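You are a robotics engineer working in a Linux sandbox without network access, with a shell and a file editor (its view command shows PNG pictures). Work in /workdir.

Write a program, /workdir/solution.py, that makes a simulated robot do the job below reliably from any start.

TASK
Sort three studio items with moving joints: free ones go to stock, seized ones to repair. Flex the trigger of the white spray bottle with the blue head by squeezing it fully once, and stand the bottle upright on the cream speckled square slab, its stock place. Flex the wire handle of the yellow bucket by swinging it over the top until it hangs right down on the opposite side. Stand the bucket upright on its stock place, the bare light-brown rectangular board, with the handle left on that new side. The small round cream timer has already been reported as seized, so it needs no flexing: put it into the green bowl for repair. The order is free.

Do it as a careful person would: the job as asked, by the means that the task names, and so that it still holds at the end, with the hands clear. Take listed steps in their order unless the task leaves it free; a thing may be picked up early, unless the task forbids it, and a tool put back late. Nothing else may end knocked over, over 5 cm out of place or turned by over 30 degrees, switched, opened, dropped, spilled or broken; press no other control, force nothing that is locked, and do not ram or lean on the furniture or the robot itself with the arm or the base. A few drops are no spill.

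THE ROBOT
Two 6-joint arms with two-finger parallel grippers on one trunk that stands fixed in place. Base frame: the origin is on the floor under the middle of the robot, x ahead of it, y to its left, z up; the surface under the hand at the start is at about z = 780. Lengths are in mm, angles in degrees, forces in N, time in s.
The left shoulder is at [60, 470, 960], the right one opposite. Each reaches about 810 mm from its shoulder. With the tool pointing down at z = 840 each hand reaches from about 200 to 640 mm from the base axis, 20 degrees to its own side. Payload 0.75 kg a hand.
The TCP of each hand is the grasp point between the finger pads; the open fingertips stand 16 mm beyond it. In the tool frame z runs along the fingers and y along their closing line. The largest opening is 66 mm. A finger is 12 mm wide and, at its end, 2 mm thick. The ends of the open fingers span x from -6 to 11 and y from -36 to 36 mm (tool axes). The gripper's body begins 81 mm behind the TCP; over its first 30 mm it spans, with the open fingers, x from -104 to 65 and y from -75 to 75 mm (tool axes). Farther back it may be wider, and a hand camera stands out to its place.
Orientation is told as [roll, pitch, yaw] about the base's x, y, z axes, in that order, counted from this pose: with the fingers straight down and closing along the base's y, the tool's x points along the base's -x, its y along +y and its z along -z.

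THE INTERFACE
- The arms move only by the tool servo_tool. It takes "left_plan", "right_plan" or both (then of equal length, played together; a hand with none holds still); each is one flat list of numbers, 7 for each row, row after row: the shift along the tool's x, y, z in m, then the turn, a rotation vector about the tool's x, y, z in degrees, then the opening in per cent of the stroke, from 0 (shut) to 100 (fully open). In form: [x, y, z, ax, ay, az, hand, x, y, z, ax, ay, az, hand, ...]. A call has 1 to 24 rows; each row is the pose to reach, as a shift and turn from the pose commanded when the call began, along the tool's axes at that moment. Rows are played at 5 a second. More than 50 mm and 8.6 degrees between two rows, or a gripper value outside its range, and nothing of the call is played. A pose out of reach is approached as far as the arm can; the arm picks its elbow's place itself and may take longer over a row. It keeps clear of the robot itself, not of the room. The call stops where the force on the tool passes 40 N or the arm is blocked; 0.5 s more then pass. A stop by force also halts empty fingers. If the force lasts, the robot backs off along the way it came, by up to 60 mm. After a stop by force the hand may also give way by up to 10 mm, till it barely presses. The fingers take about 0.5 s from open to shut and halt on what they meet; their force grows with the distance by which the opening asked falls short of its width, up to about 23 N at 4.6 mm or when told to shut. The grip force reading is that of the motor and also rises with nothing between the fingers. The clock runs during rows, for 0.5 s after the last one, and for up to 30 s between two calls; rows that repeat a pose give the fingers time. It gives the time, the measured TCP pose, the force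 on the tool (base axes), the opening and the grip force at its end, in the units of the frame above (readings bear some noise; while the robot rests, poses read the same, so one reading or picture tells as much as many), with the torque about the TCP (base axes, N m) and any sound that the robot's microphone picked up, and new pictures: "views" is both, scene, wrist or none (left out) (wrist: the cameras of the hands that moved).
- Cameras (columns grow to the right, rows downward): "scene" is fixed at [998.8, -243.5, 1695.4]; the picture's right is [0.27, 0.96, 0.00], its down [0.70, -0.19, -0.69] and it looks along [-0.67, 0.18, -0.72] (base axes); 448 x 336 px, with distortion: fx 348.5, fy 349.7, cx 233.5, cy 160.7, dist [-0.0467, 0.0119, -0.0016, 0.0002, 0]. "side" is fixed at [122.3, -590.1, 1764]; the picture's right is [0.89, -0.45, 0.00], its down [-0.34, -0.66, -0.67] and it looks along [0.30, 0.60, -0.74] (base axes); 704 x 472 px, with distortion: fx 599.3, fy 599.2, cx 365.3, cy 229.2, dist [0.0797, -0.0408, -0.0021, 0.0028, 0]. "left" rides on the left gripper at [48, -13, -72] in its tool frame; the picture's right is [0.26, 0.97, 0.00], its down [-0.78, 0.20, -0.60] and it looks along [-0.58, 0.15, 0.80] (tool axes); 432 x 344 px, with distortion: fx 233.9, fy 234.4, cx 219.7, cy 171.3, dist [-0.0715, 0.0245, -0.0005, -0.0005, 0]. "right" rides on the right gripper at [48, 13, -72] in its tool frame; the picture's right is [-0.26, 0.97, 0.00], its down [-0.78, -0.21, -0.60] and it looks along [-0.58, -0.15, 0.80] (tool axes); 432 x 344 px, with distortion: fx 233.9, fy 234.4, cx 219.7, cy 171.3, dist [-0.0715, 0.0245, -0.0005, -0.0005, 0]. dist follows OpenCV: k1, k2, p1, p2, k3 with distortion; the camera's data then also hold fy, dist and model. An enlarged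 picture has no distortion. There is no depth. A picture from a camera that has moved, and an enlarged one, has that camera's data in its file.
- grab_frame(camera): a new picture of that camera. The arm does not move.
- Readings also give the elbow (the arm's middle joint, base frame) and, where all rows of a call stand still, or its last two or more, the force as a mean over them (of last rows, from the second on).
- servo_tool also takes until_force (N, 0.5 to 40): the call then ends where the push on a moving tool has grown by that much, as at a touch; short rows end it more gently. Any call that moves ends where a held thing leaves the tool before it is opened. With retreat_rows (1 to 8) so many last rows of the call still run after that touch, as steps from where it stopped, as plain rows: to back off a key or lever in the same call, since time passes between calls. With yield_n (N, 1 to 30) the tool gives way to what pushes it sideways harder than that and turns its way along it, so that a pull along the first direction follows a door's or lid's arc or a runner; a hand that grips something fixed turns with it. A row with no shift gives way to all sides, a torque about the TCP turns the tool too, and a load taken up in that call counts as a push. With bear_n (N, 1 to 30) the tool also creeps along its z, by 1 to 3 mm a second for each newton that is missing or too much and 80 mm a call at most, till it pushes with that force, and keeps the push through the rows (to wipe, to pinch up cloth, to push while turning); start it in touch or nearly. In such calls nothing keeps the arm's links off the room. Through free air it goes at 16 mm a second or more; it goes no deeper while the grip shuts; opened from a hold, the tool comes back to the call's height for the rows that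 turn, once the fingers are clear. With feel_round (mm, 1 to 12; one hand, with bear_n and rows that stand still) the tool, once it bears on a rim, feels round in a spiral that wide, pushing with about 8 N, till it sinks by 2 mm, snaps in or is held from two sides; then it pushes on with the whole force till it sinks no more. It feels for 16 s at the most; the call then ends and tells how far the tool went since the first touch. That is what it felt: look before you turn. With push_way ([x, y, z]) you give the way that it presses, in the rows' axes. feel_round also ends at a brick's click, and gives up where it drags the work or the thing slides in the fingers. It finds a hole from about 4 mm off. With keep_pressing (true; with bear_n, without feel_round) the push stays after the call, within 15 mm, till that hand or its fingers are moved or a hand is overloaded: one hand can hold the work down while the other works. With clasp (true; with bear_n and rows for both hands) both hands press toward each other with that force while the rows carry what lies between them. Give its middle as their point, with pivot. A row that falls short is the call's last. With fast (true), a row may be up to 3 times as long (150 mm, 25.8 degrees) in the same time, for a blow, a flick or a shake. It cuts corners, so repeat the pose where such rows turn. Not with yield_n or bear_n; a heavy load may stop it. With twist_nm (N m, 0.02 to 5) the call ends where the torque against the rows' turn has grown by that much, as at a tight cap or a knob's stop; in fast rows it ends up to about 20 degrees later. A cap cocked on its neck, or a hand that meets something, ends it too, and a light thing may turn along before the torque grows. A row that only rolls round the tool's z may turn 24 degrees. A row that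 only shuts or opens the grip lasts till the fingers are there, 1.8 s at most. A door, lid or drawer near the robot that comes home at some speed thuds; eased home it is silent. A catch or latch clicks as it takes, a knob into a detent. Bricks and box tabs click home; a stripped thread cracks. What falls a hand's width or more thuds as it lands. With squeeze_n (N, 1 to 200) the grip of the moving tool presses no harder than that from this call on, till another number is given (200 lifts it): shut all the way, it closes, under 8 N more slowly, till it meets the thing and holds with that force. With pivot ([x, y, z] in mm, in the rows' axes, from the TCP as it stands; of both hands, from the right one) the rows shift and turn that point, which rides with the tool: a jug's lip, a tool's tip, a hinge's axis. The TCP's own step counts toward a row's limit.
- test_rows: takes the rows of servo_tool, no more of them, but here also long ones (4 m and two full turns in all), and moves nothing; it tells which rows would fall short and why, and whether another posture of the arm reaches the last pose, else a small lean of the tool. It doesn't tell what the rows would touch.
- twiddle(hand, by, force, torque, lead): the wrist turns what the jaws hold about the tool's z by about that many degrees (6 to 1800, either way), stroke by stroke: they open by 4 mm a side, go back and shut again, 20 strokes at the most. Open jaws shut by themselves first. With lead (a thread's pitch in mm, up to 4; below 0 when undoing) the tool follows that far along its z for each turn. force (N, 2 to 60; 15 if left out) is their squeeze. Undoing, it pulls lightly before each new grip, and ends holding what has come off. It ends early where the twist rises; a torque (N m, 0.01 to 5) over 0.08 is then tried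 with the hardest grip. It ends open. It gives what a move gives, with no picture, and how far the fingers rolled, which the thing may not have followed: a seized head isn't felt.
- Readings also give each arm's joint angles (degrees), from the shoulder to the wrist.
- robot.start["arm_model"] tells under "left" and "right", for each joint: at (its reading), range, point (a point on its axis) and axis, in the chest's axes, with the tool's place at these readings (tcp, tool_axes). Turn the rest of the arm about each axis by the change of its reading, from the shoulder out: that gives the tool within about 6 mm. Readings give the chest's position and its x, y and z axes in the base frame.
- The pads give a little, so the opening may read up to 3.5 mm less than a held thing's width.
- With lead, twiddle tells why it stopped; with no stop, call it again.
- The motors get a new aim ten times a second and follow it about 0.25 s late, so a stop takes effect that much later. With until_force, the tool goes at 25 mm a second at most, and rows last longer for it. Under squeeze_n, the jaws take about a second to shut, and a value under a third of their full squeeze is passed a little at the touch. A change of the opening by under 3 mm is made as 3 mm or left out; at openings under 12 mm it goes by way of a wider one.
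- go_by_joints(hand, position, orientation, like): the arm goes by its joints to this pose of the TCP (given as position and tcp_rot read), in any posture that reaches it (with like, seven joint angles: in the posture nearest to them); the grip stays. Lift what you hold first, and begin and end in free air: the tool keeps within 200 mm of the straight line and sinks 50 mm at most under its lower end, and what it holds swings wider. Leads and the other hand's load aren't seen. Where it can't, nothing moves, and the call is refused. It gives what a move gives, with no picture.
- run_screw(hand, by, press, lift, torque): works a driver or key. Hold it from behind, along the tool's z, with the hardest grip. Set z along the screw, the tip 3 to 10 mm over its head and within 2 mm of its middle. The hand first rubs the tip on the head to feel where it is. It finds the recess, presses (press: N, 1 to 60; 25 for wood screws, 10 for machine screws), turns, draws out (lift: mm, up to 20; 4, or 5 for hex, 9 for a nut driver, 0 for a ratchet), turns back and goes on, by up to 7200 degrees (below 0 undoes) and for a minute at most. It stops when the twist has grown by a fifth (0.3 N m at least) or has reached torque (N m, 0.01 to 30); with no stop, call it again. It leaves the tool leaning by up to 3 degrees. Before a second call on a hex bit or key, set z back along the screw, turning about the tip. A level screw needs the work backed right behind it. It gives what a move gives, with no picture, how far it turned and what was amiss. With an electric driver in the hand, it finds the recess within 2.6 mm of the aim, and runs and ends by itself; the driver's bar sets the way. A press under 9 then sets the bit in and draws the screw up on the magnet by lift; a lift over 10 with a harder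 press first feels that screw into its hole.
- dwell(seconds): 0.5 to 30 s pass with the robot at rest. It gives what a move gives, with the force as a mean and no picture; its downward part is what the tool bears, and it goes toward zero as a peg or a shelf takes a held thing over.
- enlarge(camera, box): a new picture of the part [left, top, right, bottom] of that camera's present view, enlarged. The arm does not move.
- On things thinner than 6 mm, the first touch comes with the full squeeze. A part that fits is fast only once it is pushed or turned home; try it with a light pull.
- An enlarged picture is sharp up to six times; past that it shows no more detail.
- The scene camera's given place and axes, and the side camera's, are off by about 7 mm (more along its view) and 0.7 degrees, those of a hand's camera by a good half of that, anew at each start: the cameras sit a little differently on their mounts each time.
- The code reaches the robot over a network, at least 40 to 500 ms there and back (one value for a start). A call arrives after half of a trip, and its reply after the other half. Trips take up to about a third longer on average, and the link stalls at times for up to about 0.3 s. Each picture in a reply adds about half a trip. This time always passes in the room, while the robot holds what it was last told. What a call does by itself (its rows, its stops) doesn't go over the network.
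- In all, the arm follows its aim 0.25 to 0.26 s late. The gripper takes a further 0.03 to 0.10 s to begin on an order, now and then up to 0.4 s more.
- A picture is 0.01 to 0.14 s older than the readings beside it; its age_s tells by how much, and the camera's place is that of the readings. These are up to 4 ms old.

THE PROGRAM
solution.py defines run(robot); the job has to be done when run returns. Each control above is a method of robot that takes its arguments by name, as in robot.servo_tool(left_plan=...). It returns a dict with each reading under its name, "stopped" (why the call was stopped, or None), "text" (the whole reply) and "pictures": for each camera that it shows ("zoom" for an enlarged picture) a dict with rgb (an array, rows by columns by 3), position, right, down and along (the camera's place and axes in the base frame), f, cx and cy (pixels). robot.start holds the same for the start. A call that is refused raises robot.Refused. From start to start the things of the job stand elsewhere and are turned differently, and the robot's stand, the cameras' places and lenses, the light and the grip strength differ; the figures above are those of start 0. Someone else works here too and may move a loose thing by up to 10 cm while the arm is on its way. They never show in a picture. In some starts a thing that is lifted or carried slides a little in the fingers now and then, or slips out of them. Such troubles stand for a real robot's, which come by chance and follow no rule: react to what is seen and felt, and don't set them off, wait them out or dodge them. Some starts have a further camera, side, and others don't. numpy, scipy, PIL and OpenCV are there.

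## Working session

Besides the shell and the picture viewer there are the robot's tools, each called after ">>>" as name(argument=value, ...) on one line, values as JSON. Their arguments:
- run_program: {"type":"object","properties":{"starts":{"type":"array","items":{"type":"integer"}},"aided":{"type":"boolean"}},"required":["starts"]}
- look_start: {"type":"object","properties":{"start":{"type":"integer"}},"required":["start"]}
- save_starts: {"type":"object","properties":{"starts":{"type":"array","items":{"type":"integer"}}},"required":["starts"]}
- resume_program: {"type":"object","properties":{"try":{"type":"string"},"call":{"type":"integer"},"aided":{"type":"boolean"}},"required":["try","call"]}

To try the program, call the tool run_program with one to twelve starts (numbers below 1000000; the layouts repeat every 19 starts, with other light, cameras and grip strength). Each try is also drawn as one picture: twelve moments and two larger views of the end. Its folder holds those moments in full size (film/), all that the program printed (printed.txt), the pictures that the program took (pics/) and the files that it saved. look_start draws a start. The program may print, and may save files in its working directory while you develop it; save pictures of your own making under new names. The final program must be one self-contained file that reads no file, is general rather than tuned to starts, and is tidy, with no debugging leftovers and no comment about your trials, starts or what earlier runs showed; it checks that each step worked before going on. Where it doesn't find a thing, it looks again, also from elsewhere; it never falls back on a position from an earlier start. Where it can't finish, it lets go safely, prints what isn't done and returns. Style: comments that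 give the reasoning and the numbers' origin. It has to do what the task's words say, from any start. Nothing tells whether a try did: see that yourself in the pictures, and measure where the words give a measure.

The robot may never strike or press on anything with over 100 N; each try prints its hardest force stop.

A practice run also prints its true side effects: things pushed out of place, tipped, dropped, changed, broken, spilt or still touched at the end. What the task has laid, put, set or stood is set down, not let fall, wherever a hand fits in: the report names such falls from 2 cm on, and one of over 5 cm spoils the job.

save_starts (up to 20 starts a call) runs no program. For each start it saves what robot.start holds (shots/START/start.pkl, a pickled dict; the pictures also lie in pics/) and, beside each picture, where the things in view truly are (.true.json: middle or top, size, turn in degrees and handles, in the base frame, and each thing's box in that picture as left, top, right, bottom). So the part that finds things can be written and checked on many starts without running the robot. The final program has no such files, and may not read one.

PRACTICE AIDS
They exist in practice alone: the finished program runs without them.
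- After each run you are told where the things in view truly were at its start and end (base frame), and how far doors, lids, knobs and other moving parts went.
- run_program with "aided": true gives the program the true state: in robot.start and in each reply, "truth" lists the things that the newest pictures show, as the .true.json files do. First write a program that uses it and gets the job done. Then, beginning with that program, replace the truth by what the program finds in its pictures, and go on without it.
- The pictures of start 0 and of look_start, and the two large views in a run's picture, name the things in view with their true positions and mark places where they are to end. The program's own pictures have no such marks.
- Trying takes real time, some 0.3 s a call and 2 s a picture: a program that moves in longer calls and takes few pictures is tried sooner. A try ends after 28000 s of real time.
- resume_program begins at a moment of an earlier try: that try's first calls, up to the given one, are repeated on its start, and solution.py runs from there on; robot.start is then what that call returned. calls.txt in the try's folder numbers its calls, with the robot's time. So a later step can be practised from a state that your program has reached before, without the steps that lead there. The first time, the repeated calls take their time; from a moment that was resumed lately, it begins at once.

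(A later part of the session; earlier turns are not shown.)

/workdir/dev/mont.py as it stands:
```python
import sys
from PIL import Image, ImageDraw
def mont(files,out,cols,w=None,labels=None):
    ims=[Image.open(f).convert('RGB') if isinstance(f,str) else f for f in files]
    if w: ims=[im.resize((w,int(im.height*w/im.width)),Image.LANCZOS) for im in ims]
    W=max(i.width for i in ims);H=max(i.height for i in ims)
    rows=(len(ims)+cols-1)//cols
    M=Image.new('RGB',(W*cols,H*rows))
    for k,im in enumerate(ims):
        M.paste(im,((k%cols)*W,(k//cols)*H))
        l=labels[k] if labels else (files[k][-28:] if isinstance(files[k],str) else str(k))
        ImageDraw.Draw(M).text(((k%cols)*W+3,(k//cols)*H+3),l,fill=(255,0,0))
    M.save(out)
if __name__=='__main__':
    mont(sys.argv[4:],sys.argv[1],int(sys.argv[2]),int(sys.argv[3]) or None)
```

```bash
cd /workdir; cat dev/parts/70_job.py dev/parts/72_timer.py dev/parts/74_bottle.py dev/parts/90_run.py
```

```text
# ----------------------------------------------------------------------------------------
# What the three jobs share. A station is a tool pose (point, axes) in a thing's own frame.
# ----------------------------------------------------------------------------------------

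# Degrees kept free at each joint's stop when planning. The widest leaves 30 mm of reach for
# the errors of cameras and readings; narrower ones are taken only if nothing else will do.
SPARES = (12, 7, 3)
# A load may stand this much sooner than expected: it may have slid, and the readings err.
# Any more could be the bowl's rim, which is 44 mm over its floor.
LEEWAY = 37.0


def placed_at(pose, stations):
    frame = rot_z(pose[3])
    return [(pose[:3] + frame @ point, frame @ rot) for point, rot in stations]


def between(a, b, count=6):
    """Poses (x, y, z, yaw) of a thing along a straight carry."""
    return np.linspace(a, np.r_[b[:3], a[3] + wrap(b[3] - a[3])], count)


class Job:
    """Base of the three jobs: attempt() does what is left to do, or raises Trouble."""

    def __init__(self, arms, survey):
        self.arms, self.survey = arms, survey
        self.arm = None  # the arm that is at work
        self.origin = None  # the pose at which it picked up what it holds

    def arms_by_distance(self, pose):
        return sorted(self.arms.values(), key=lambda arm: norm(pose[:3] - SHOULDER[arm.hand]))

    def set_out(self, arm, posture, opening=STROKE):
        if self.arm not in (None, arm):
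            self.withdraw()
        self.arm = arm
        arm.travel(posture, self.survey.obstacles(), opening)

    def watch(self, track, name, reach, held=None):
        if not track.update(self.arm.look(held), reach):
            raise Trouble(f"the {name} is no longer where it was")

    def close_in(self, track, name, stations, within, held=None):
        """Goes from station to station, looking again at each. At the last it stays until a
        new picture finds the tool `within` mm of its aim, so the thing is at rest, too."""
        for station in stations[:-1]:
            self.arm.move(*track.to_hand(*station), within=4)
            self.watch(track, name, 18, held)
        for _ in range(4):
            self.arm.move(*track.to_hand(*stations[-1]), step=12, within=within)
            self.watch(track, name, 12, held)
            off = norm(track.to_hand(*stations[-1])[0] - self.arm.pos)
            if off < 1.3 * within:
                return
        if off > 3 * within:
            raise Trouble(f"the hand does not settle at the {name}")

    def pick_up(self, name, width, height):
        """Shuts the fingers on something `width` wide (the pads give by up to 3.5 mm)."""
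        arm = self.arm
        arm.fingers(0)
        if not width - 5 < arm.gap < width + 3:
            raise Trouble(f"the fingers missed the {name}")
        self.origin = (arm.pos, arm.rot, arm.gap, height)
        self.carry(arm.pos + height * UP, arm.rot, step=8)

    def holds(self):
        return self.origin is not None and abs(self.arm.gap - self.origin[2]) < min(6, self.origin[2] / 2)

    def carry(self, pos, rot, step=14):
        self.arm.move(pos, rot, step, within=3)
        if not self.holds():
            raise Trouble("the load has slipped out")

    def set_down(self, level):
        """Lowers the load till it is felt to stand, which should be with the TCP at `level`.
        The arm gives about 3 mm for each newton, so the command must go well below that."""
        arm = self.arm
        # The first centimetre goes unfelt: the joints' friction changes sides there.
        arm.follow(arm.line(arm.pos - max(8, arm.pos[2] - level - LEEWAY - 5) * UP, arm.rot, 6))
        arm.play(arm.line(np.r_[arm.pos[:2], level - 40], arm.rot, 3), until_force=6)
        if arm.pos[2] > level + 12:  # friction, or a touch? Only a touch stops it twice.
            arm.play(arm.line(np.r_[arm.pos[:2], level - 25], arm.rot, 3), until_force=6)
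        arm.ease()
        if arm.pos[2] > level + LEEWAY:
            raise Trouble("the load came to rest too high")

    def let_go(self, opening):
        self.origin = None
        self.arm.fingers(opening)
        if self.arm.gap < opening - 5:
            self.arm.fingers(opening)

    def withdraw(self):
        """Draws the fingers straight back, as far as the arm can, and goes home."""
        arm = self.arm
        if arm is None:
            return
        for back in (90, 60, 30):
            if inverse(arm.hand, arm.pos - back * arm.rot[:, 2], arm.rot):
                arm.move(arm.pos - back * arm.rot[:, 2], arm.rot, step=14)
                break
        arm.travel(arm.home, self.survey.obstacles())
        self.arm = None

    def recover(self):
        """Puts back what is still held and clears the hand away."""
        arm = self.arm
        if arm is None:
            return
        try:
            if self.holds():
                pos, rot, _, height = self.origin
                self.carry(np.r_[arm.pos[:2], max(arm.pos[2], pos[2] + height)], arm.rot)
                self.carry(np.r_[pos[:2], arm.pos[2]], rot)
                self.set_down(pos[2])
        except Trouble as trouble:
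            print(trouble)
        self.let_go(min(STROKE, arm.gap + 14))
        self.withdraw()


# ----------------------------------------------------------------------------------------
# The timer: taken from above by its body, below the seized dial
# ----------------------------------------------------------------------------------------

TIMER_GRIP = 36.0  # TCP over its foot: the fingertips then close 20 mm above that
OVER_BOWL = TIMER_GRIP + BOWL_HEIGHT + 36  # clears the rim even if it slides to the fingertips


def from_above(*points):
    return [(vec(*point), aim(0, 90)) for point in points]


class TimerJob(Job):
    title = "timer into the bowl"
    # The camera looks ahead of the fingers, so the first looks are taken from behind.
    approach = from_above((-70, 0, 220), (-30, 0, 145), (0, 0, 105), (0, 0, 86))
    entry = from_above((0, 0, 66), (0, 0, TIMER_GRIP))
    delivery = from_above((12, 0, OVER_BOWL), (0, 0, OVER_BOWL - 10), (0, 0, TIMER_GRIP + BOWL_FLOOR))

    def heading_at(self, arm, name, stations, obstacles, spare):
        """The thing's pose with a turn that suits the gripper, and the first posture."""
        place = self.survey.place(name)
        for twist in (0, 25, -25, 50, -50, 80, -80):
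            pose = np.r_[place[:3], heading(place[:3] - SHOULDER[arm.hand]) + twist]
            path = postures_for(arm.hand, placed_at(pose, stations), spare, obstacles)
            if path:
                return pose, path[0]
        return None

    def plan(self):
        for spare, arm in itertools.product(SPARES, self.arms_by_distance(self.survey.place("timer"))):
            pick = self.heading_at(arm, "timer", self.approach + self.entry,
                                   self.survey.obstacles(but="timer"), spare)
            drop = self.heading_at(arm, "bowl", self.delivery[:2], self.survey.obstacles(), spare)
            if pick and drop:
                return arm, *pick, drop[0]
        raise Trouble("no arm reaches both timer and bowl")

    def attempt(self):
        self.survey.confirm("bowl")
        self.survey.find("timer")
        if norm(self.survey.way("timer", "bowl")) < BOWL_RADIUS - TIMER_RADIUS:
            return
        arm, timer, posture, bowl = self.plan()
        self.set_out(arm, posture)
        track = Track(TIMER, timer)
        self.watch(track, "timer", 60)
        # The timer is only 4 mm narrower than the open fingers.
        self.close_in(track, "timer", self.approach[1:], 1.0)
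        arm.move(*track.to_hand(*self.entry[0]), step=8, within=1.2)
        self.watch(track, "timer", 8)
        arm.move(*track.to_hand(*self.entry[1]), step=8)
        self.pick_up("timer", 2 * TIMER_RADIUS, OVER_BOWL - TIMER_GRIP)
        goal = self.deliver(track, bowl[3])
        self.let_go(STROKE)
        self.check(goal)
        self.withdraw()

    def deliver(self, timer, yaw):
        held = (TIMER, TOOL_DOWN, vec(0, 0, TIMER_GRIP))
        for _ in range(3):
            bowl = Track(BOWL, np.r_[timer.pos + self.survey.way("timer", "bowl"), yaw])
            bowl.x[4:] = timer.x[4:]
            self.carry(*bowl.to_hand(*self.delivery[0]))
            seen = bowl.update(self.arm.look(held), 36)
            if seen:
                self.carry(*bowl.to_hand(*self.delivery[1]))
            # The timer hides most of the bowl now; failing a last look, the fixed cameras vouch.
            if (seen and bowl.update(self.arm.look(held), 12)) or (self.survey.confirm("bowl") and seen):
                self.carry(*bowl.to_hand(*self.delivery[1]))
                self.set_down(bowl.to_hand(*self.delivery[2])[0][2])
                return bowl
        raise Trouble("the hand camera does not find the bowl")

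    def check(self, bowl):
        self.arm.move(*bowl.to_hand(*from_above((0, 0, OVER_BOWL))[0]), step=12)
        self.arm.move(*bowl.to_hand(*self.approach[0]))
        timer = Track(TIMER, bowl.x[:4] + (0, 0, BOWL_FLOOR, 0))
        timer.x[4:] = bowl.x[4:]
        view = self.arm.look()
        if not (bowl.update(view, 30) and timer.update(view, 30)
                and norm((timer.pos - bowl.pos)[:2]) < BOWL_RADIUS - TIMER_RADIUS):
            raise Trouble("the timer is not seen in the bowl")
        self.survey.seen.pop("timer")


# ----------------------------------------------------------------------------------------
# The spray bottle: squeezed from the side where it stands, then carried by its neck
# ----------------------------------------------------------------------------------------

NECK_HEIGHT, NECK_WIDTH, NECK_OPENING = 146.0, 30.0, 44.0
# From the collar's back to the trigger is 64 mm at rest and about 52 mm at its stop.
SQUEEZED_GAP = (46.0, 55.0)
SQUEEZE_X = 16.2  # midway between the two
# Of its foot over the table. That clears the slab; and should it slip, the table catches it
# before its head comes down on the sloping fingers, 30 mm under it, which would tip it.
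BOTTLE_LIFT = 26.0


def from_side(azimuth, x, steps):
    """Stations for (distance of the fingertips from the point x, height) pairs. The slight
    dip keeps the wrist up; the camera is underneath and sees head and trigger from below."""
    rot = aim(azimuth, 6)
    return [(vec(x, 0, z) - (16 + away) * rot[:, 2] * (1, 1, 0), rot) for away, z in steps]


def squeeze_stations(azimuth, height=163.5):
    """One finger passes behind the collar, the other before the trigger: high up, where they
    have 4 mm of play. Then they sink, to press the trigger with a longer lever; under 161 mm
    its slanting end would wedge the bottle fast between the open fingers."""
    return (from_side(azimuth, 14.7, [(110, 178), (60, 174), (30, 173), (16, 172.5), (7, 172.5), (-10, 170.5)])
            + from_side(azimuth, SQUEEZE_X, [(-10, height)]))


def neck_stations(azimuth):
    return from_side(azimuth, 0, [(110, 165), (60, 152), (24, NECK_HEIGHT), (-12, NECK_HEIGHT)])


def grip_in(view, eye, station):
    """The station at which the fingers hold the bottle that they took at `station`, for it may
    slide down and tip about their closing line; None if it isn't made out."""
    point, rot = station

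    def placed(x):
        axes = eye.rot.T @ turn(x[3:]) @ rot.T
        return axes, eye.rot.T @ (x[:3] - eye.pos) - axes @ point

    found, moves = [], np.mgrid[-8:35:1.0, -1:2, -12:13:1.5].reshape(3, -1).T
    for tilt in range(-12, 25, 4):
        score = sweep(view, HELD_BOTTLE, *placed(vec(0, 0, 0, 0, tilt, 0)), moves @ eye.rot, 1.5)
        x, _, support = fit(view, HELD_BOTTLE, placed, np.r_[moves[np.argmax(score)], 0, tilt, 0],
                            np.zeros(6), np.diag([15, 2, 8, 6, 12, 3]) ** 2, 3)
        found.append((score.max() + support, x))
    quality, x = max(found, key=lambda item: item[0])
    rot = rot @ turn([0, *x[4:]]).T  # its turn about its own axis doesn't matter
    return (point - rot @ x[:3], rot) if quality > 0.7 else None


class BottleJob(Job):
    title = "spray bottle flexed and on the slab"
    flexed, squeezes = False, 0

    def squeeze_plan(self, pose):
        obstacles = self.survey.obstacles(but="bottle")
        for spare, arm, azimuth in itertools.product(SPARES[:2], self.arms_by_distance(pose),
                                                     (-88, 88, -82, 82, -94, 94)):
            path = postures_for(arm.hand, placed_at(pose, squeeze_stations(azimuth)), spare, obstacles)
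            if path:
                return arm, azimuth, path[0]
        return None

    def carry_plans(self, pose, goal):
        """Ways to take the bottle by its neck, from any side but the trigger's, to a point."""
        obstacles = self.survey.obstacles(but="bottle")
        if room_around(np.linspace(pose[:3], goal, 12), obstacles) < 45:
            return
        for spare, arm, azimuth in itertools.product(SPARES[:2], self.arms_by_distance(goal),
                                                     (-88, 88, -100, 100, -65, 65, -35, 35, 0)):
            stations = neck_stations(azimuth)
            pick = placed_at(pose, stations)
            if not postures_for(arm.hand, pick, spare, obstacles):
                continue
            for twist in (0, 20, -20, 40, -40, 60, -60):
                end = np.r_[goal, pose[3] + twist]
                way = [placed_at(p, stations)[-1] for p in between(pose, end)]
                path = postures_for(arm.hand, pick + way + placed_at(end, stations[::-1]), spare, obstacles)
                if path:
                    yield arm, azimuth, path[0], end

    def relay_plan(self, pose, will_do):
        """A carry to a place on the bare board from where the next step can be done."""
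        self.survey.confirm("board")
        board = self.survey.place("board")
        for x, y in ((40, 60), (0, 0), (-40, 60), (40, -60), (-40, -60)):
            spot = board[:3] + rot_z(wrap(2 * board[3]) / 2) @ (x, y, BOARD_TOP)
            for plan in itertools.islice(self.carry_plans(pose, spot), 12):
                if will_do(plan[-1]):
                    return plan
        raise Trouble("no arm can get at the bottle")

    def attempt(self):
        for _ in range(5):
            self.survey.confirm("slab")
            slab = self.survey.place("slab")[:3] + SLAB_TOP * UP
            pose = self.survey.find("bottle")
            if norm(self.survey.way("bottle", "slab")) < 90:
                pose = self.survey.find("bottle", SLAB_TOP)
            # Its foot is 34 mm in radius and the slab 90 mm: this leaves 20 mm to the edge.
            if self.flexed and norm(self.survey.way("bottle", "slab")) < 36:
                return
            if not self.flexed:
                plan = self.squeeze_plan(pose)
                if plan:
                    self.squeeze(pose, *plan)
                else:
                    self.move(pose, "board", *self.relay_plan(pose, self.squeeze_plan))
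            else:
                def to_slab(start):
                    return next(self.carry_plans(start, slab), None)
                plan = to_slab(pose)
                if plan:
                    self.move(pose, "slab", *plan)
                else:
                    self.move(pose, "board", *self.relay_plan(pose, to_slab))
            self.withdraw()
        raise Trouble("the bottle is not on the slab")

    def squeeze(self, pose, arm, azimuth, posture):
        stations = squeeze_stations(azimuth, 163.5 - 2.5 * min(self.squeezes, 2))
        self.set_out(arm, posture)
        track = Track(BOTTLE, pose)
        self.watch(track, "bottle", 54)
        self.close_in(track, "bottle", stations[1:-2], 1.0)
        for station in stations[-2:]:
            arm.move(*track.to_hand(*station), step=4, within=1.5)
        # The trigger's spring yields 0.3 mm for each newton; at its stop only the pads give,
        # by a tenth of a millimetre at most.
        self.squeezes += 1
        arm.fingers(0, squeeze=15)
        gap, force = arm.gap, arm.grip
        arm.fingers(0)
        self.flexed = (SQUEEZED_GAP[0] < arm.gap < SQUEEZED_GAP[1]
                       and gap - arm.gap < max(1.0, 0.2 * (arm.grip - force)))
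        self.let_go(STROKE)
        self.back_out(track, azimuth, stations[-1])
        if not self.flexed:
            raise Trouble("the trigger did not go to its stop")

    def back_out(self, track, azimuth, squeezed_at):
        """The release has centred the bottle between the fingers, wherever they have given way
        to. They rise till the trigger has play, but stay 6 mm clear of the head. A touch of
        0.2 N would drag the bottle over, so if it follows them, they take it back and try
        again a little to one side."""
        arm, stood = self.arm, track.x.copy()
        stood[:2] += (arm.pos - track.to_hand(*squeezed_at)[0])[:2]
        for aside, height in ((0.5, 168.5), (-2, 167), (3, 167), (-5, 167), (6, 167)):
            places = []
            for station in from_side(azimuth, SQUEEZE_X + aside, [(-10, height), (14, height)]):
                track.x = stood
                arm.move(*track.to_hand(*station), step=4, within=1.5)
                track.cov = track.cov + np.diag([3, 3, 2, 3, 0, 0, 0]) ** 2
                seen = track.update(arm.look(), 24)
                places.append(track.pos)
            if seen and norm(places[1] - places[0]) < 13:
                return
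        raise Trouble("the bottle clings to the fingers")

    def move(self, pose, onto, arm, azimuth, posture, end):
        stations = neck_stations(azimuth)
        self.set_out(arm, posture, NECK_OPENING)
        track = Track(BOTTLE, pose)
        self.watch(track, "bottle", 54)
        self.close_in(track, "bottle", stations[1:-1], 2.0)
        arm.move(*track.to_hand(*stations[-1]), step=8, within=2)
        start, lift = track.x[:4].copy(), BOTTLE_LIFT - (pose[2] - TABLE_Z)
        self.pick_up("bottle", NECK_WIDTH, lift)
        track.x[2] += lift
        grip = self.keep_upright(track, start, stations[-1], stations[-1])
        beside = (end[:3] - self.survey.place(onto)[:3]) * (1, 1, 0)
        for _ in range(3):  # the goal may be moved while the bottle is on its way
            goal = start + np.r_[self.survey.way("bottle", onto) + beside + lift * UP, end[3] - pose[3]]
            for stop in between(track.x[:4], goal, int(norm((goal - track.x[:4])[:2]) / 90) + 2)[1:]:
                track.x[:4] = stop
                self.carry(*track.to_hand(*grip))
                grip = self.keep_upright(track, start, stations[-1], grip)
            if self.survey.confirm(onto):
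                break
        self.set_down(track.to_hand(*grip)[0][2] - lift + end[2] - pose[2])
        self.let_go(NECK_OPENING)
        self.survey.seen["bottle"] = {"hand": end}

    def keep_upright(self, track, start, station, grip):
        """If the bottle has shifted in the fingers (by more than a picture errs), the hand brings
        it back upright and to its height. Returns the grip as it then is."""
        arm = self.arm
        for _ in range(3):
            seen = grip_in(arm.look(), arm.eye, station)
            if seen is None or (norm(seen[0] - grip[0]) < 5 and norm(rotvec_of(seen[1] @ grip[1].T)) < 3):
                break
            grip = seen
            self.origin = (*track.to_hand(*grip, start), arm.gap, self.origin[3])
            self.carry(*track.to_hand(*grip), step=6)
        return grip


# ----------------------------------------------------------------------------------------


def see_through(job):
    """Tries a job until it is done. Returns whether it is."""
    for _ in range(8):
        try:
            job.attempt()
            return True
        except Exception as trouble:  # whatever it was, no hand may be left holding on
            print(f"{job.title}: {trouble}; looking again")
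        for _ in range(3):
            try:
                job.recover()
                break
            except Exception as trouble:
                print(f"{job.title}: {trouble}")
    return False


def run(robot):
    arms = {hand: Arm(robot, hand) for hand in ("left", "right")}
    survey = Survey(robot, arms)
    for name in THINGS:
        try:
            survey.find(name)
        except Trouble as trouble:
            print(trouble)
    # The bucket comes last: on the board it would stand in the way to the other two.
    for kind in (TimerJob, BottleJob, BucketJob):
        print("done:" if see_through(kind(arms, survey)) else "NOT done:", kind.title)
```

```bash
cd /workdir; cat dev/parts/76_bucket.py; ls runs/058_start356 | head -80
```

```text
# ----------------------------------------------------------------------------------------
# The bucket: its handle is raised in the loose fork of the fingers, pinched at the top for
# the carry, and let down on the other side once the bucket stands on the board. Where the
# handle is out of reach, or is to stay as it hangs, the bucket is carried by its rim.
# ----------------------------------------------------------------------------------------

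ROLLER_WIDTH, FORK_OPENING = 18.0, 30.0  # the width reads less behind the fingertips
RIM_WIDTH = 6.5
CARRY_HEIGHT = 32.0  # clears the board when the arm sags by 20 mm more; a slip falls little
FORK_DEPTH = 14.0  # how far the fingertips reach past the roller's axis
TIP_DEPTH = 1.5  # the same under the hanging handle: at -5 the roller rolls off, at 7 they meet the wall
# Leaning along the roller gives the arm reach; more than this brings the camera to the wire.
TOP_SLANT = 46.0
SLANTS = (-15, -35, -55, 15, 35, 50)  # at the start; those below 0 give the camera its best view


def fork(swing, tilt, slant, depth=FORK_DEPTH, along=0.0, ahead=0.0):
    """A station with a finger on either side of the roller. The fingers point at the hinge,
    as for a swing of `tilt`, but lean by `slant` along the roller. `along` shifts them along
    it and `ahead` the way it swings. The middle of a pad lies 4 mm off the TCP."""
    tangent, axis, radial = rot_y(tilt).T
    cos, sin = np.cos(np.radians(slant)), np.sin(np.radians(slant))
    z = sin * axis - cos * radial
    rot = np.stack([np.cross(z, tangent), -tangent, z], 1)
    return roller_at(swing) + along * axis + ahead * tangent + rot @ (-4.15, 0, depth / cos - 16), rot


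def lookout(side, face, slant):
    """A station that shows the roller against the bucket's yellow. The handle hangs at `side`
    (-1 or 1) or stands up (0); `face` is the side from which the hand comes."""
    return fork(side * HANDLE_STOP, face * 60, slant, -125 * np.cos(np.radians(slant)))


def entering(side, face, slant):
    """Rows (the arguments of fork) that get the roller between the open fingers: those from
    which the bucket is watched, and the rest."""
    if not side:
        return [(0, face * 65, slant, depth) for depth in (-58, -25, -14, -1)], [(0, face * 65, slant)]
    # A hanging handle is too near the wall for the fork. One fingertip lifts it past the rim,
    # toward the roller's end, where the wall curves away and leaves 5 mm more room.
    stop, level, end = side * HANDLE_STOP, side * 90, -28 * np.sign(slant)
    looks = [(stop, level, slant, depth, end, -15 * side) for depth in (-58, -25, -14, TIP_DEPTH)]
    lift = [(side * swing, level, slant, TIP_DEPTH, end, -23 * side) for swing in np.linspace(91, 72, 10)]
    return looks, lift + [(side * 68, side * 80, slant, FORK_DEPTH, end / 2, -23 * side),
                          (side * 60, side * 65, slant, FORK_DEPTH, 0, -5 * side)]


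def raising(side, face, slant, tilt):
    """Rows of (swing, tilt, slant) up to the top."""
    return np.linspace((side * 60, face * 65, slant), (0, tilt, TOP_SLANT), 19)[1:]


def lowering(side, tilt):
    """Rows of (swing, tilt, slant) down to where the lower finger nears the rim."""
    return np.linspace((0, tilt, TOP_SLANT), (side * 65, side * 58, TOP_SLANT), 19)[1:]


def leaving(side):
    """The lower finger sinks on while it slides out from under the roller."""
    return np.linspace((side * 66, side * 59, TOP_SLANT, 12), (side * 78, side * 66, TOP_SLANT, -30), 10)


def forks(*runs):
    return [fork(*row) for rows in runs for row in rows]


def at_rim(roll):
    """Stations for pinching the rim at -x from above, along the wall, which leans by 6.7 degrees."""
    return [(vec(-102 - 0.117 * z, 0, z), aim(0, 83.3, roll)) for z in (380, 330, 295, 236)]


def match_handle(view, placed, pose, side):
    """(score, yaw, swing) of the roller's best match, within 60 degrees of the pose's turn."""
    found, moves = [(0, 0, 0)], np.mgrid[-9:10:3, 0:1, -9:10:3].reshape(3, -1).T.astype(float)
    for yaw, swing in itertools.product(pose[3] + np.arange(-60, 61, 3),
                                        [side * HANDLE_STOP] if side else (-8, -4, 0, 4, 8)):
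        rot, shift = placed(np.r_[pose[:3], yaw, pose[4:]])
        roller = shift + rot @ roller_at(swing)
        if side * rot[:, 0] @ roller <= 0:  # else it is behind the bucket
            found.append((sweep(view, ROLLER, rot, roller, moves @ rot.T, 3).max(), yaw, swing))
    return max(found)


class HandleTrack(Track):
    """The bucket while its handle moves with the fingers. The wrist turns by 100 degrees and
    more meanwhile, and the readings' error changes by more than the fork is deep."""

    misses = 0  # looks in a row that have not shown the roller

    def follow(self, view, swing, along=4):
        """Refines the track by the roller, which tells nothing along its swing, and the rim."""
        self.drift(view)
        seen = self.seen_by(view)

        def placed(x):
            rot, shift = seen(x[:7])
            return rot @ rot_y(x[7]), shift + rot @ roller_at(x[7])

        mean, found = np.r_[self.x, swing], []
        rot, shift = placed(mean)
        moves = np.mgrid[-12:12.1:1.2, 0:1, -12:12.1:1.2].reshape(3, -1).T
        for y in range(-along, along + 1, 4):
            if (shift + rot @ (0, y, 0))[2] > 60:  # any nearer, and its end would be at the lens
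                score = sweep(view, ROLLER, rot, shift + rot @ (0, y, 0), moves @ rot.T, 1.3)
                score -= 0.005 * abs(moves[:, 2]) + 0.002 * abs(y)
                found.append((score.max(), *moves[np.argmax(score)] + (0, y, 0)))
        score, ahead, y, out = max(found, default=(0, 0, 0, 0))
        start = mean + np.r_[rot_z(self.yaw) @ rot_y(swing) @ (0, y, out), 0, 0, 0, 0,
                             np.degrees(ahead / HANDLE_RADIUS)]
        x, cov, self.support = fit(view, ROLLER, placed, start, mean, block_diag(self.cov, 30**2), 1.5)
        self.misses += 1
        if score + self.support > 0.95:  # the roller mostly scores over 1.3
            self.x, self.cov, self.misses = x[:7], cov[:7, :7], 0
        x, cov, support = fit(view, BUCKET, seen, self.x, self.x, self.cov, 6)
        if support > 0.25:
            self.x, self.cov = x, cov


class BucketJob(Job):
    title = "bucket handle swung over and bucket on the board"
    # The bucket's turn is told so that its handle started on side -1 and is to end on side 1.
    yaw, side = None, -1
    pinches = 0
    # The two places known to be free for it, and their heights; "spot" is where it first stood.
    levels = {"board": BOARD_TOP, "spot": 0.0}

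    def attempt(self):
        survey = self.survey
        for _ in range(5):
            survey.confirm("board")
            survey.find("bucket")
            survey.seen.setdefault("spot", survey.seen["bucket"])
            if norm(survey.way("bucket", "board")) < 100:
                survey.find("bucket", BOARD_TOP)
            swing = self.find_handle()
            if self.side == 1 and self.on_board():
                return self.withdraw()
            pose = np.r_[survey.place("bucket")[:3], self.yaw]
            plan = self.side != 1 and self.swing_plan(pose)
            if plan:
                self.swing_over(swing, *plan)
            else:
                self.carry_by_rim(*self.rim_plan(pose))
            self.withdraw()
        raise Trouble("the bucket is not in the middle of the board")

    def on_board(self):
        """Its foot is 102 mm in radius; the board reaches 120 and 140 mm from its middle."""
        off = self.survey.way("bucket", "board") @ rot_z(self.survey.place("board")[3])
        return abs(off[0]) < 16 and abs(off[1]) < 26

    def stood_on(self, goal, yaw):
        return np.r_[self.survey.place(goal)[:2], TABLE_Z + self.levels[goal], yaw]

    def find_handle(self):
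        """Looks where the handle is likeliest, then elsewhere. Returns its swing."""
        if self.yaw is None:
            places = [(-1, yaw) for yaw in (0, 80, -80, 180)]
        else:
            places = [(side, self.yaw) for side in sorted((1, -1, 0), key=lambda side: side != self.side)]
        for side, yaw in places:
            for view, pose, placed in self.views_of_handle(side, yaw):
                score, seen_yaw, swing = match_handle(view, placed, pose, side)
                if score > 0.67:  # the roller mostly scores over 0.7, chance fits up to 0.62
                    self.yaw, self.side = seen_yaw, side
                    self.survey.raised = None if side else seen_yaw
                    return swing
        if self.side == -1:
            self.yaw = None
        raise Trouble("the bucket's handle is not to be seen")

    def views_of_handle(self, side, yaw):
        """Pictures that would show the handle at `side`, with the bucket's pose in each."""
        if side == 1:  # it hangs away from the robot, where the hands see it badly
            for zoom, pose in self.survey.close_ups(BUCKET, "bucket"):
                yield zoom, np.r_[pose[:3], yaw], standing(zoom)
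        place = self.survey.place("bucket")[:3]
        for slant, arm, sign, face in itertools.product(
                SLANTS, self.arms_by_distance(place), (1, -1), [side] if side else (-1, 1)):
            station = lookout(sign * side, sign * face, slant)
            pose = placed_at(np.r_[place, yaw + 90 - 90 * sign], [station])
            path = postures_for(arm.hand, pose, SPARES[1], self.survey.obstacles())
            if path:
                self.set_out(arm, path[0])
                track, view = Track(BUCKET, np.r_[place, yaw]), arm.look()
                if not track.update(view, 60):
                    raise Trouble("the bucket is no longer where it was")
                yield view, np.r_[track.pos, yaw, track.x[4:]], Track.seen_by(view)
                return

    def swing_plan(self, pose):
        """An arm, the fork's leans, and where to let the handle down, or None. With sign -1
        all stations are taken in the bucket's frame turned half round. The board's far side
        is at the end of the arm's reach, so the bucket is turned a little on the way."""
        obstacles = self.survey.obstacles(but="bucket")
        for goal, spare, arm, sign, slant, tilt in itertools.product(
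                self.levels, SPARES, self.arms_by_distance(pose), (1, -1), SLANTS, (-35, 35)):
            side, start = sign * self.side, pose + (0, 0, 0, 90 - 90 * sign)
            face = side or np.sign(tilt)
            looks, lift = entering(side, face, slant)
            top = [fork(0, tilt, TOP_SLANT)]
            up = placed_at(start, [lookout(side, face, slant)]
                           + forks(looks, lift[::3], raising(side, face, slant, tilt)[::3]) + top)
            postures = postures_for(arm.hand, up, spare, obstacles)
            if not postures:
                continue
            down, options = top + forks(lowering(sign, tilt)[::3], leaving(sign)[::3]), []
            for twist in range(-60, 61, 5):
                end = self.stood_on(goal, start[3] + twist)
                way = [placed_at(p + (0, 0, CARRY_HEIGHT, 0), top)[0] for p in between(start, end)]
                path = postures_for(arm.hand, way + placed_at(end, down), spare, obstacles)
                if path and postures_for(arm.hand, up + way, spare, obstacles):
                    # Wanted: the elbow well bent, and then the least turn.
                    options.append((min(60, *(q[2] for q in path)) - 0.1 * abs(twist), twist))
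            if options:
                return arm, postures[0], start, sign, slant, tilt, goal, max(options)[1]
        return None

    def rim_plan(self, pose):
        """A carry to the board or, with the handle still to be swung, to where that can be
        done. The pinch is on the half of the rim that is free of the wire, and each time a
        finger's width or two from the last, which may have met one of the wall's ribs."""
        obstacles = self.survey.obstacles(but="bucket")
        free_side = 180 * (self.side == -1) + (0, 10, -10)[self.pinches % 3]
        self.pinches += 1
        for spare, goal, twist in itertools.product(SPARES[1:], ["board"] if self.side == 1 else self.levels,
                                                    (0, -25, 25, -50, 50, -80, 80)):
            for arm, aside, roll in itertools.product(self.arms_by_distance(pose),
                                                      (0, 30, -30, 55, -55), (90, -90)):
                start = pose + (0, 0, 0, free_side + aside)
                end, stations = self.stood_on(goal, start[3] + twist), at_rim(roll)
                way = [placed_at(p + (0, 0, CARRY_HEIGHT, 0), stations)[-1] for p in between(start, end)]
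                path = postures_for(arm.hand, placed_at(start, stations) + way
                                    + placed_at(end, stations[:1:-1]), spare, obstacles)
                if path:
                    if self.side == 1 or self.swing_plan(self.stood_on(goal, pose[3] + twist)):
                        return arm, path[0], start, stations, goal, twist
                    break
        raise Trouble("no arm can take the bucket to the board")

    def swing_over(self, swing, arm, posture, start, sign, slant, tilt, goal, twist):
        side = sign * self.side
        face = side or np.sign(tilt)
        self.set_out(arm, posture)
        track = HandleTrack(bucket_with_handle(sign * swing), start)
        self.watch(track, "bucket", 54)
        looks, lift = entering(side, face, slant)
        self.come_near(track, forks(looks[:-1]), 1.2)
        arm.move(*track.to_hand(*fork(*looks[-1])), step=6, within=1.2)
        self.watch(track, "bucket", 8)
        self.side = 0
        self.yaw = self.survey.raised = track.yaw + 90 - 90 * sign
        trail = []
        self.turn_handle(track, lift[:-2], 5, trail)
        self.turn_handle(track, lift[-2:], 1, trail)
        arm.fingers(FORK_OPENING)
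        self.turn_handle(track, raising(side, face, slant, tilt), 2, trail)
        top = fork(0, tilt, TOP_SLANT)
        for _ in range(2):
            arm.move(*track.to_hand(*top), step=6, within=2)
            track.follow(arm.look(), 0)
        self.stand_on(goal, twist, track, top, "handle")
        self.let_go(FORK_OPENING)
        track.cov = track.cov + np.diag([12, 12, 3, 2, 0, 0, 0]) ** 2
        track.follow(arm.look(), 0, along=32)
        self.turn_handle(track, lowering(sign, tilt), 2)
        self.guide(track, leaving(sign))
        self.side = 1
        arm.move(arm.pos - 40 * arm.rot[:, 2], arm.rot)

    def come_near(self, track, stations, within):
        """From close by, a bucket that has been pushed toward the hand can pass for one that
        has not, so the fixed cameras are asked, too."""
        self.close_in(track, "bucket", stations, within)
        if not self.survey.confirm("bucket"):
            raise Trouble("the bucket is no longer where it was")

    def guide(self, track, rows):
        """Takes the fork through the rows. Returns the postures on the way."""
        path = [self.arm.q]
        for station in forks(rows):
            goal = self.arm.joints_for(*track.to_hand(*station), path[-1])
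            way = norm(forward(self.arm.hand, goal)[0] - forward(self.arm.hand, path[-1])[0])
            path += list(np.linspace(path[-1], goal, int(way / 9) + 2)[1:])
        self.arm.follow(path[1:])
        return path

    def turn_handle(self, track, rows, every, trail=None):
        """Looks after `every` so many rows. Given the `trail` of postures so far, the hand goes
        back along it if the roller stays away, for a finger may be lifting the rim instead."""
        for first in range(0, len(rows), every):
            part = rows[first:first + every]
            path = self.guide(track, part)
            track.follow(self.arm.look(), part[-1][0])
            if trail is not None:
                trail += path
                if track.misses > 1:  # a finger may hide it for one look
                    self.arm.follow(trail[::-1], STROKE)
                    raise Trouble("the handle does not come up with the fingers")

    def carry_by_rim(self, arm, posture, start, stations, goal, twist):
        self.set_out(arm, posture)
        track = Track(BUCKET, start)
        self.watch(track, "bucket", 54)
        self.come_near(track, stations[1:-1], 3.0)
        self.stand_on(goal, twist, track, stations[-1], "rim")
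        self.let_go(STROKE)

    def stand_on(self, goal, twist, track, grip, part):
        """Pinches handle or rim at the station `grip`, and stands the bucket on the goal."""
        arm, survey = self.arm, self.survey
        survey.confirm("board")
        under = survey.place("bucket")[2] - TABLE_Z
        arm.move(*track.to_hand(*grip), step=8, within=2)
        if part == "handle":
            self.pick_up(part, ROLLER_WIDTH, CARRY_HEIGHT - under)
        else:  # held by one side, it sags by 5 degrees: the hand lifts more, and tips back
            self.pick_up(part, RIM_WIDTH, CARRY_HEIGHT - under + 12)
            grip = (grip[0], rot_y(-5) @ grip[1])
            self.carry(arm.pos, track.to_hand(*grip)[1], step=5)
        track.x[:4] += np.r_[survey.way("bucket", goal) + (self.levels[goal] - under) * UP, twist]
        self.yaw += twist / 2  # the best guess, should it slip out on the way
        pos, rot = track.to_hand(*grip)
        self.carry(np.r_[pos[:2], arm.pos[2]], rot, step=11)
        self.yaw += twist / 2
        if survey.raised is not None:
            survey.raised = self.yaw
        survey.seen["bucket"] = {"hand": self.stood_on(goal, self.yaw)}
        self.hang_plumb(goal, track, grip, rot_z(track.yaw)[:, 1] * (part == "handle"))
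        self.set_down(track.to_hand(*grip)[0][2])

    def hang_plumb(self, goal, track, grip, hinge):
        """The pads hold the bucket at whatever lean the hand has taken on, and 5 degrees put
        the foot 35 mm aside. So the hand is set right by what the fixed cameras see."""
        arm = self.arm
        for _ in range(3):
            arm.robot.dwell(seconds=1.5)  # the bucket stops swinging
            self.survey.confirm("board")
            seen = self.survey.hanging(BUCKET, goal, CARRY_HEIGHT)
            if seen is None:
                return
            off, lean = seen
            lean -= (lean @ hinge) * hinge  # about the hinge it hangs freely
            off += np.cross(np.radians(lean), rot_z(track.yaw) @ grip[0]) * (1, 1, 0)
            if norm(off) < 6 and norm(lean) < 1.5:
                return
            track.x[:3] -= off
            track.x[4:] += lean
            pos, rot = track.to_hand(*grip)
            self.carry(np.r_[pos[:2], arm.pos[2]], rot, step=6)


calls.txt
film
film.png
log.txt
pics
printed.txt
solution.py
spy.pkl
v020.jpg
v022.jpg
v024.jpg
v030.jpg
v035.jpg
v043.jpg
v045.jpg
v055.jpg
v065.jpg
v079.jpg
v093.jpg
v107.jpg
v121.jpg
v135.jpg
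v149.jpg
v163.jpg
v175.jpg
v177.jpg
v179.jpg
v181.jpg
v184.jpg
v187.jpg
v191.jpg
v193.jpg
v195.jpg
v197.jpg
v199.jpg
v203.jpg
v205.jpg
v207.jpg
v209.jpg
v211.jpg
v213.jpg
v215.jpg
v217.jpg
v219.jpg
v222.jpg
v224.jpg
v261.jpg
v263.jpg
v265.jpg
v267.jpg
v269.jpg
v271.jpg
v273.jpg
v275.jpg
v277.jpg
v279.jpg
v297.jpg
v300.jpg
```

```bash
cd /workdir; ls runs/058_start356/pics | head -60; cd dev; python3 mont.py m.png 2 480 ../runs/058_start356/v065.jpg ../runs/058_start356/v079.jpg ../runs/058_start356/pics/*061*zoom.png ../runs/058_start356/pics/*060*scene.png; sed -n 150,200p ../runs/058_start356/log.txt | cut -c1-200; cat dv.py
```

```text
000_left.json
000_left.png
000_right.json
000_right.png
000_scene.json
000_scene.png
000_side.json
000_side.png
001_scene.json
001_scene.png
002_zoom.json
002_zoom.png
003_scene.json
003_scene.png
004_zoom.json
004_zoom.png
005_scene.json
005_scene.png
006_zoom.json
006_zoom.png
007_scene.json
007_scene.png
008_zoom.json
008_zoom.png
009_scene.json
009_scene.png
010_zoom.json
010_zoom.png
011_scene.json
011_scene.png
012_zoom.json
012_zoom.png
013_zoom.json
013_zoom.png
014_zoom.json
014_zoom.png
015_scene.json
015_scene.png
016_zoom.json
016_zoom.png
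017_scene.json
017_scene.png
018_zoom.json
018_zoom.png
020_left.json
020_left.png
023_left.json
023_left.png
025_left.json
025_left.png
032_left.json
032_left.png
038_left.json
038_left.png
041_left.json
041_left.png
045_scene.json
045_scene.png
047_left.json
047_left.png
258 377s   TRUE bucket [ 388.  -49.  920. -124.    0.]
259 379s fingers right (30.0,) {} p [ 393.6  -34.6 1184.3] q [ 64.   8.  76. -43.  50.  -2.] gap 30.0 grip 0.1 F [ 0.6  3.  -1.2]
261 379s   follow 0: roller 0.41+0.37 d [-9.   2.3] sw -0.8 rim 0.66 d [ 6.9  5.3 10.5] -> [399.6 -28.7 778.6 -35.7   5.3   7.9  -6.2]
263 382s   TRUE handle [-5.5]
263 382s   follow 7: roller 0.24+0.37 d [0.9 3.4] sw 0.7 rim 0.71 d [-3.4 -1.7  0.3] -> [396.2 -30.4 778.9 -35.7   5.5   7.9  -6.5]
265 383s   TRUE handle [-18.7]
265 383s   follow 14: roller 0.47+0.61 d [-4.2  3. ] sw 15.0 rim 0.76 d [ 7.3 -5.2 -2.3] -> [407.5 -43.7 777.7 -35.6   3.1   5.9  -6.8]
267 386s   TRUE handle [-33.6]
267 386s   follow 22: roller 0.47+0.69 d [-4.3 -8.4] sw 31.2 rim 0.70 d [ 0.2 -0.2 -0.1] -> [392.9 -38.2 774.6 -36.9   5.9   5.9  -7.4]
269 387s   follow 29: roller 0.72+0.87 d [-2.1 -2.1] sw 32.9 rim 0.65 d [ 0.7 -0.5 -0.6] -> [389.4 -38.2 773.6 -37.3   6.7   5.9  -6.4]
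271 389s   TRUE handle [-40.2]
271 389s   follow 36: roller 0.77+0.85 d [ 0.1 -3.2] sw 39.8 rim 0.62 d [ 0.4 -0.3 -0.5] -> [387.5 -36.5 771.5 -37.3   7.3   6.2  -6.5]
273 391s   TRUE handle [-46.5]
273 391s   follow 43: roller 0.75+0.83 d [ 0.1 -3.9] sw 46.9 rim 0.49 d [ 0.4 -0.3 -0.6] -> [384.6 -34.1 769.6 -37.2   7.7   6.6  -6.6]
275 392s   TRUE handle [-52.6]
275 392s   follow 51: roller 0.80+0.88 d [-0.1 -3.6] sw 53.6 rim 0.41 d [ 0.5 -0.4 -0.9] -> [381.8 -32.1 768.  -37.2   8.    6.9  -6.8]
277 394s   TRUE handle [-59.4]
277 394s   follow 58: roller 0.81+0.88 d [ 0.1 -3.2] sw 60.8 rim 0.35 d [ 0.  -0.  -0.1] -> [378.9 -29.8 767.8 -37.1   8.    6.9  -7. ]
279 396s   TRUE handle [-66.1]
279 396s   follow 65: roller 0.84+0.90 d [-0.1 -3.5] sw 67.6 rim 0.29 d [-0.   0.   0.1] -> [376.2 -27.8 766.7 -37.1   8.    7.1  -7.4]
283 406s travel right p [ 301.9 -471.3 1154. ] q [ -1. -19.  91.   0. 108.  -1.] gap 30.0 grip 0.0 F [10.5  0.3  8.7]
284 406s   TRUE handle [-93.]
289 406s   sight scene board 0.47 [393.9 -45.7 781.1   0.6] err [ -6.1 -15.7]
289 406s confirm board True
293 406s   sight scene bucket 0.64 [373.9 -71.5 780.6 -10.3] err [-13.1 -21.5]
295 406s   sight scene bucket 0.74 [377.1 -69.5 788.  -20.5] err [ -9.9 -19.5]
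297 406s match_handle 1 -32.37032353576119 [0.59, -32.37, 93.0]
299 415s travel right p [ 538.8 -271.2 1084.9] q [  3.  40.  48.  65. 105. 157.] gap 66.0 grip 0.1 F [-24.3  -2.2  -3.9]
300 415s   track bucket True [361.4 -52.8 766.5 -32.1   5.2   4.4  -0.3] sup 0.56
300 415s match_handle 1 -32.37032353576119 [0.87, -26.37, 93.0]
303 424s travel right p [ 299.8 -470.1 1156. ] q [  0. -19.  91.  -0. 109.   0.] gap 66.0 grip 0.2 F [10.5 -1.   9.8]
303 424s PRINT done: bucket handle swung over and bucket on the board
from core import *
import json,pickle,glob,time
from PIL import Image
from mont import mont
np.set_printoptions(precision=1,suppress=True,linewidth=170)
NAMES={'timer':'kitchen timer','bowl':'scrap bowl','slab':'kiln shelf','board':'spare board','bottle':'water sprayer','bucket':'reclaim bucket'}
SHAPES={'timer':TIMER,'bowl':BOWL,'slab':SLAB,'board':BOARD,'bottle':BOTTLE,'bucket':BUCKET}
def true_pose(name,th):
    t=th.get(NAMES[name])
    if t is None: return None
    c=vec(*t['centre'][:2],t['foot_top_z'][0]); yaw=t['yaw']
    if name=='bottle': yaw+=180; c-=rot_z(yaw)[:,0]*13
    if name in('board','bucket'): yaw+=90
    return vec(*c,wrap(yaw))
def start(i):
    s=pickle.load(open(f'/workdir/shots/{i}/start.pkl','rb')); th={}
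    for f in glob.glob(f'/workdir/shots/{i}/pics/*.true.json'):
        for t in json.load(open(f))['things']: th[t['name']]=t
    return s,th
def loadpic(path):
    p=json.load(open(path.replace('.png','.json'))); p['rgb']=np.array(Image.open(path).convert('RGB')); return p
def overlay(view,items,scale=2,crop=None):
    im=cv2.resize(view.rgb.clip(0,255).astype(np.uint8),None,fx=scale,fy=scale,interpolation=cv2.INTER_CUBIC); allp=[]
    for shape,(rot,shift) in items:
        pts,n,names=outline(view,shape,rot,shift,200*len(shape.parts)**.5); uv=view.pixels(pts@rot.T+shift); allp.append(uv)
        for u in uv:
            if np.abs(u).max()<3000: cv2.circle(im,tuple(int(round(scale*(v+.5)-.5)) for v in u),1,(255,0,0),-1)
    im=Image.fromarray(im)
    if crop:
        uv=np.concatenate(allp); ins=np.all((uv>0)&(uv<view.size),1); uv=uv[ins] if ins.sum()>3 else np.array([[0,0],view.size]); c=(uv.min(0)+uv.max(0))/2*scale; h=max(np.ptp(uv,axis=0).max()*scale*.6,40); im=im.crop(tuple(int(v) for v in(c[0]-h,c[1]-h,c[0]+h,c[1]+h))).resize((crop,crop))
    return im
def rot_of(rpy): return Rotation.from_euler('xyz',rpy,degrees=True).as_matrix()@TOOL_DOWN
def eye_of(s,hand): return Eye(s['pictures'][hand],vec(*s[hand+'_position']),rot_of(s[hand+'_tcp_rot']),66)
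def spy(run):
    d=sorted(glob.glob(f'/workdir/runs/{run}*'))[0]; return pickle.load(open(d+'/spy.pkl','rb'))Traceback (most recent call last):
  File "/workdir/dev/mont.py", line 15, in <module>
    mont(sys.argv[4:],sys.argv[1],int(sys.argv[2]),int(sys.argv[3]) or None)
    ~~~~^^^^^^^^^^^^^^^^^^^^^^^^^^^^^^^^^^^^^^^^^^^^^^^^^^^^^^^^^^^^^^^^^^^^
  File "/workdir/dev/mont.py", line 4, in mont
    ims=[Image.open(f).convert('RGB') if isinstance(f,str) else f for f in files]
         ~~~~~~~~~~^^^
    fp = builtins.open(filename, "rb")
FileNotFoundError: [Errno 2] No such file or directory: '../runs/058_start356/pics/*061*zoom.png'
```

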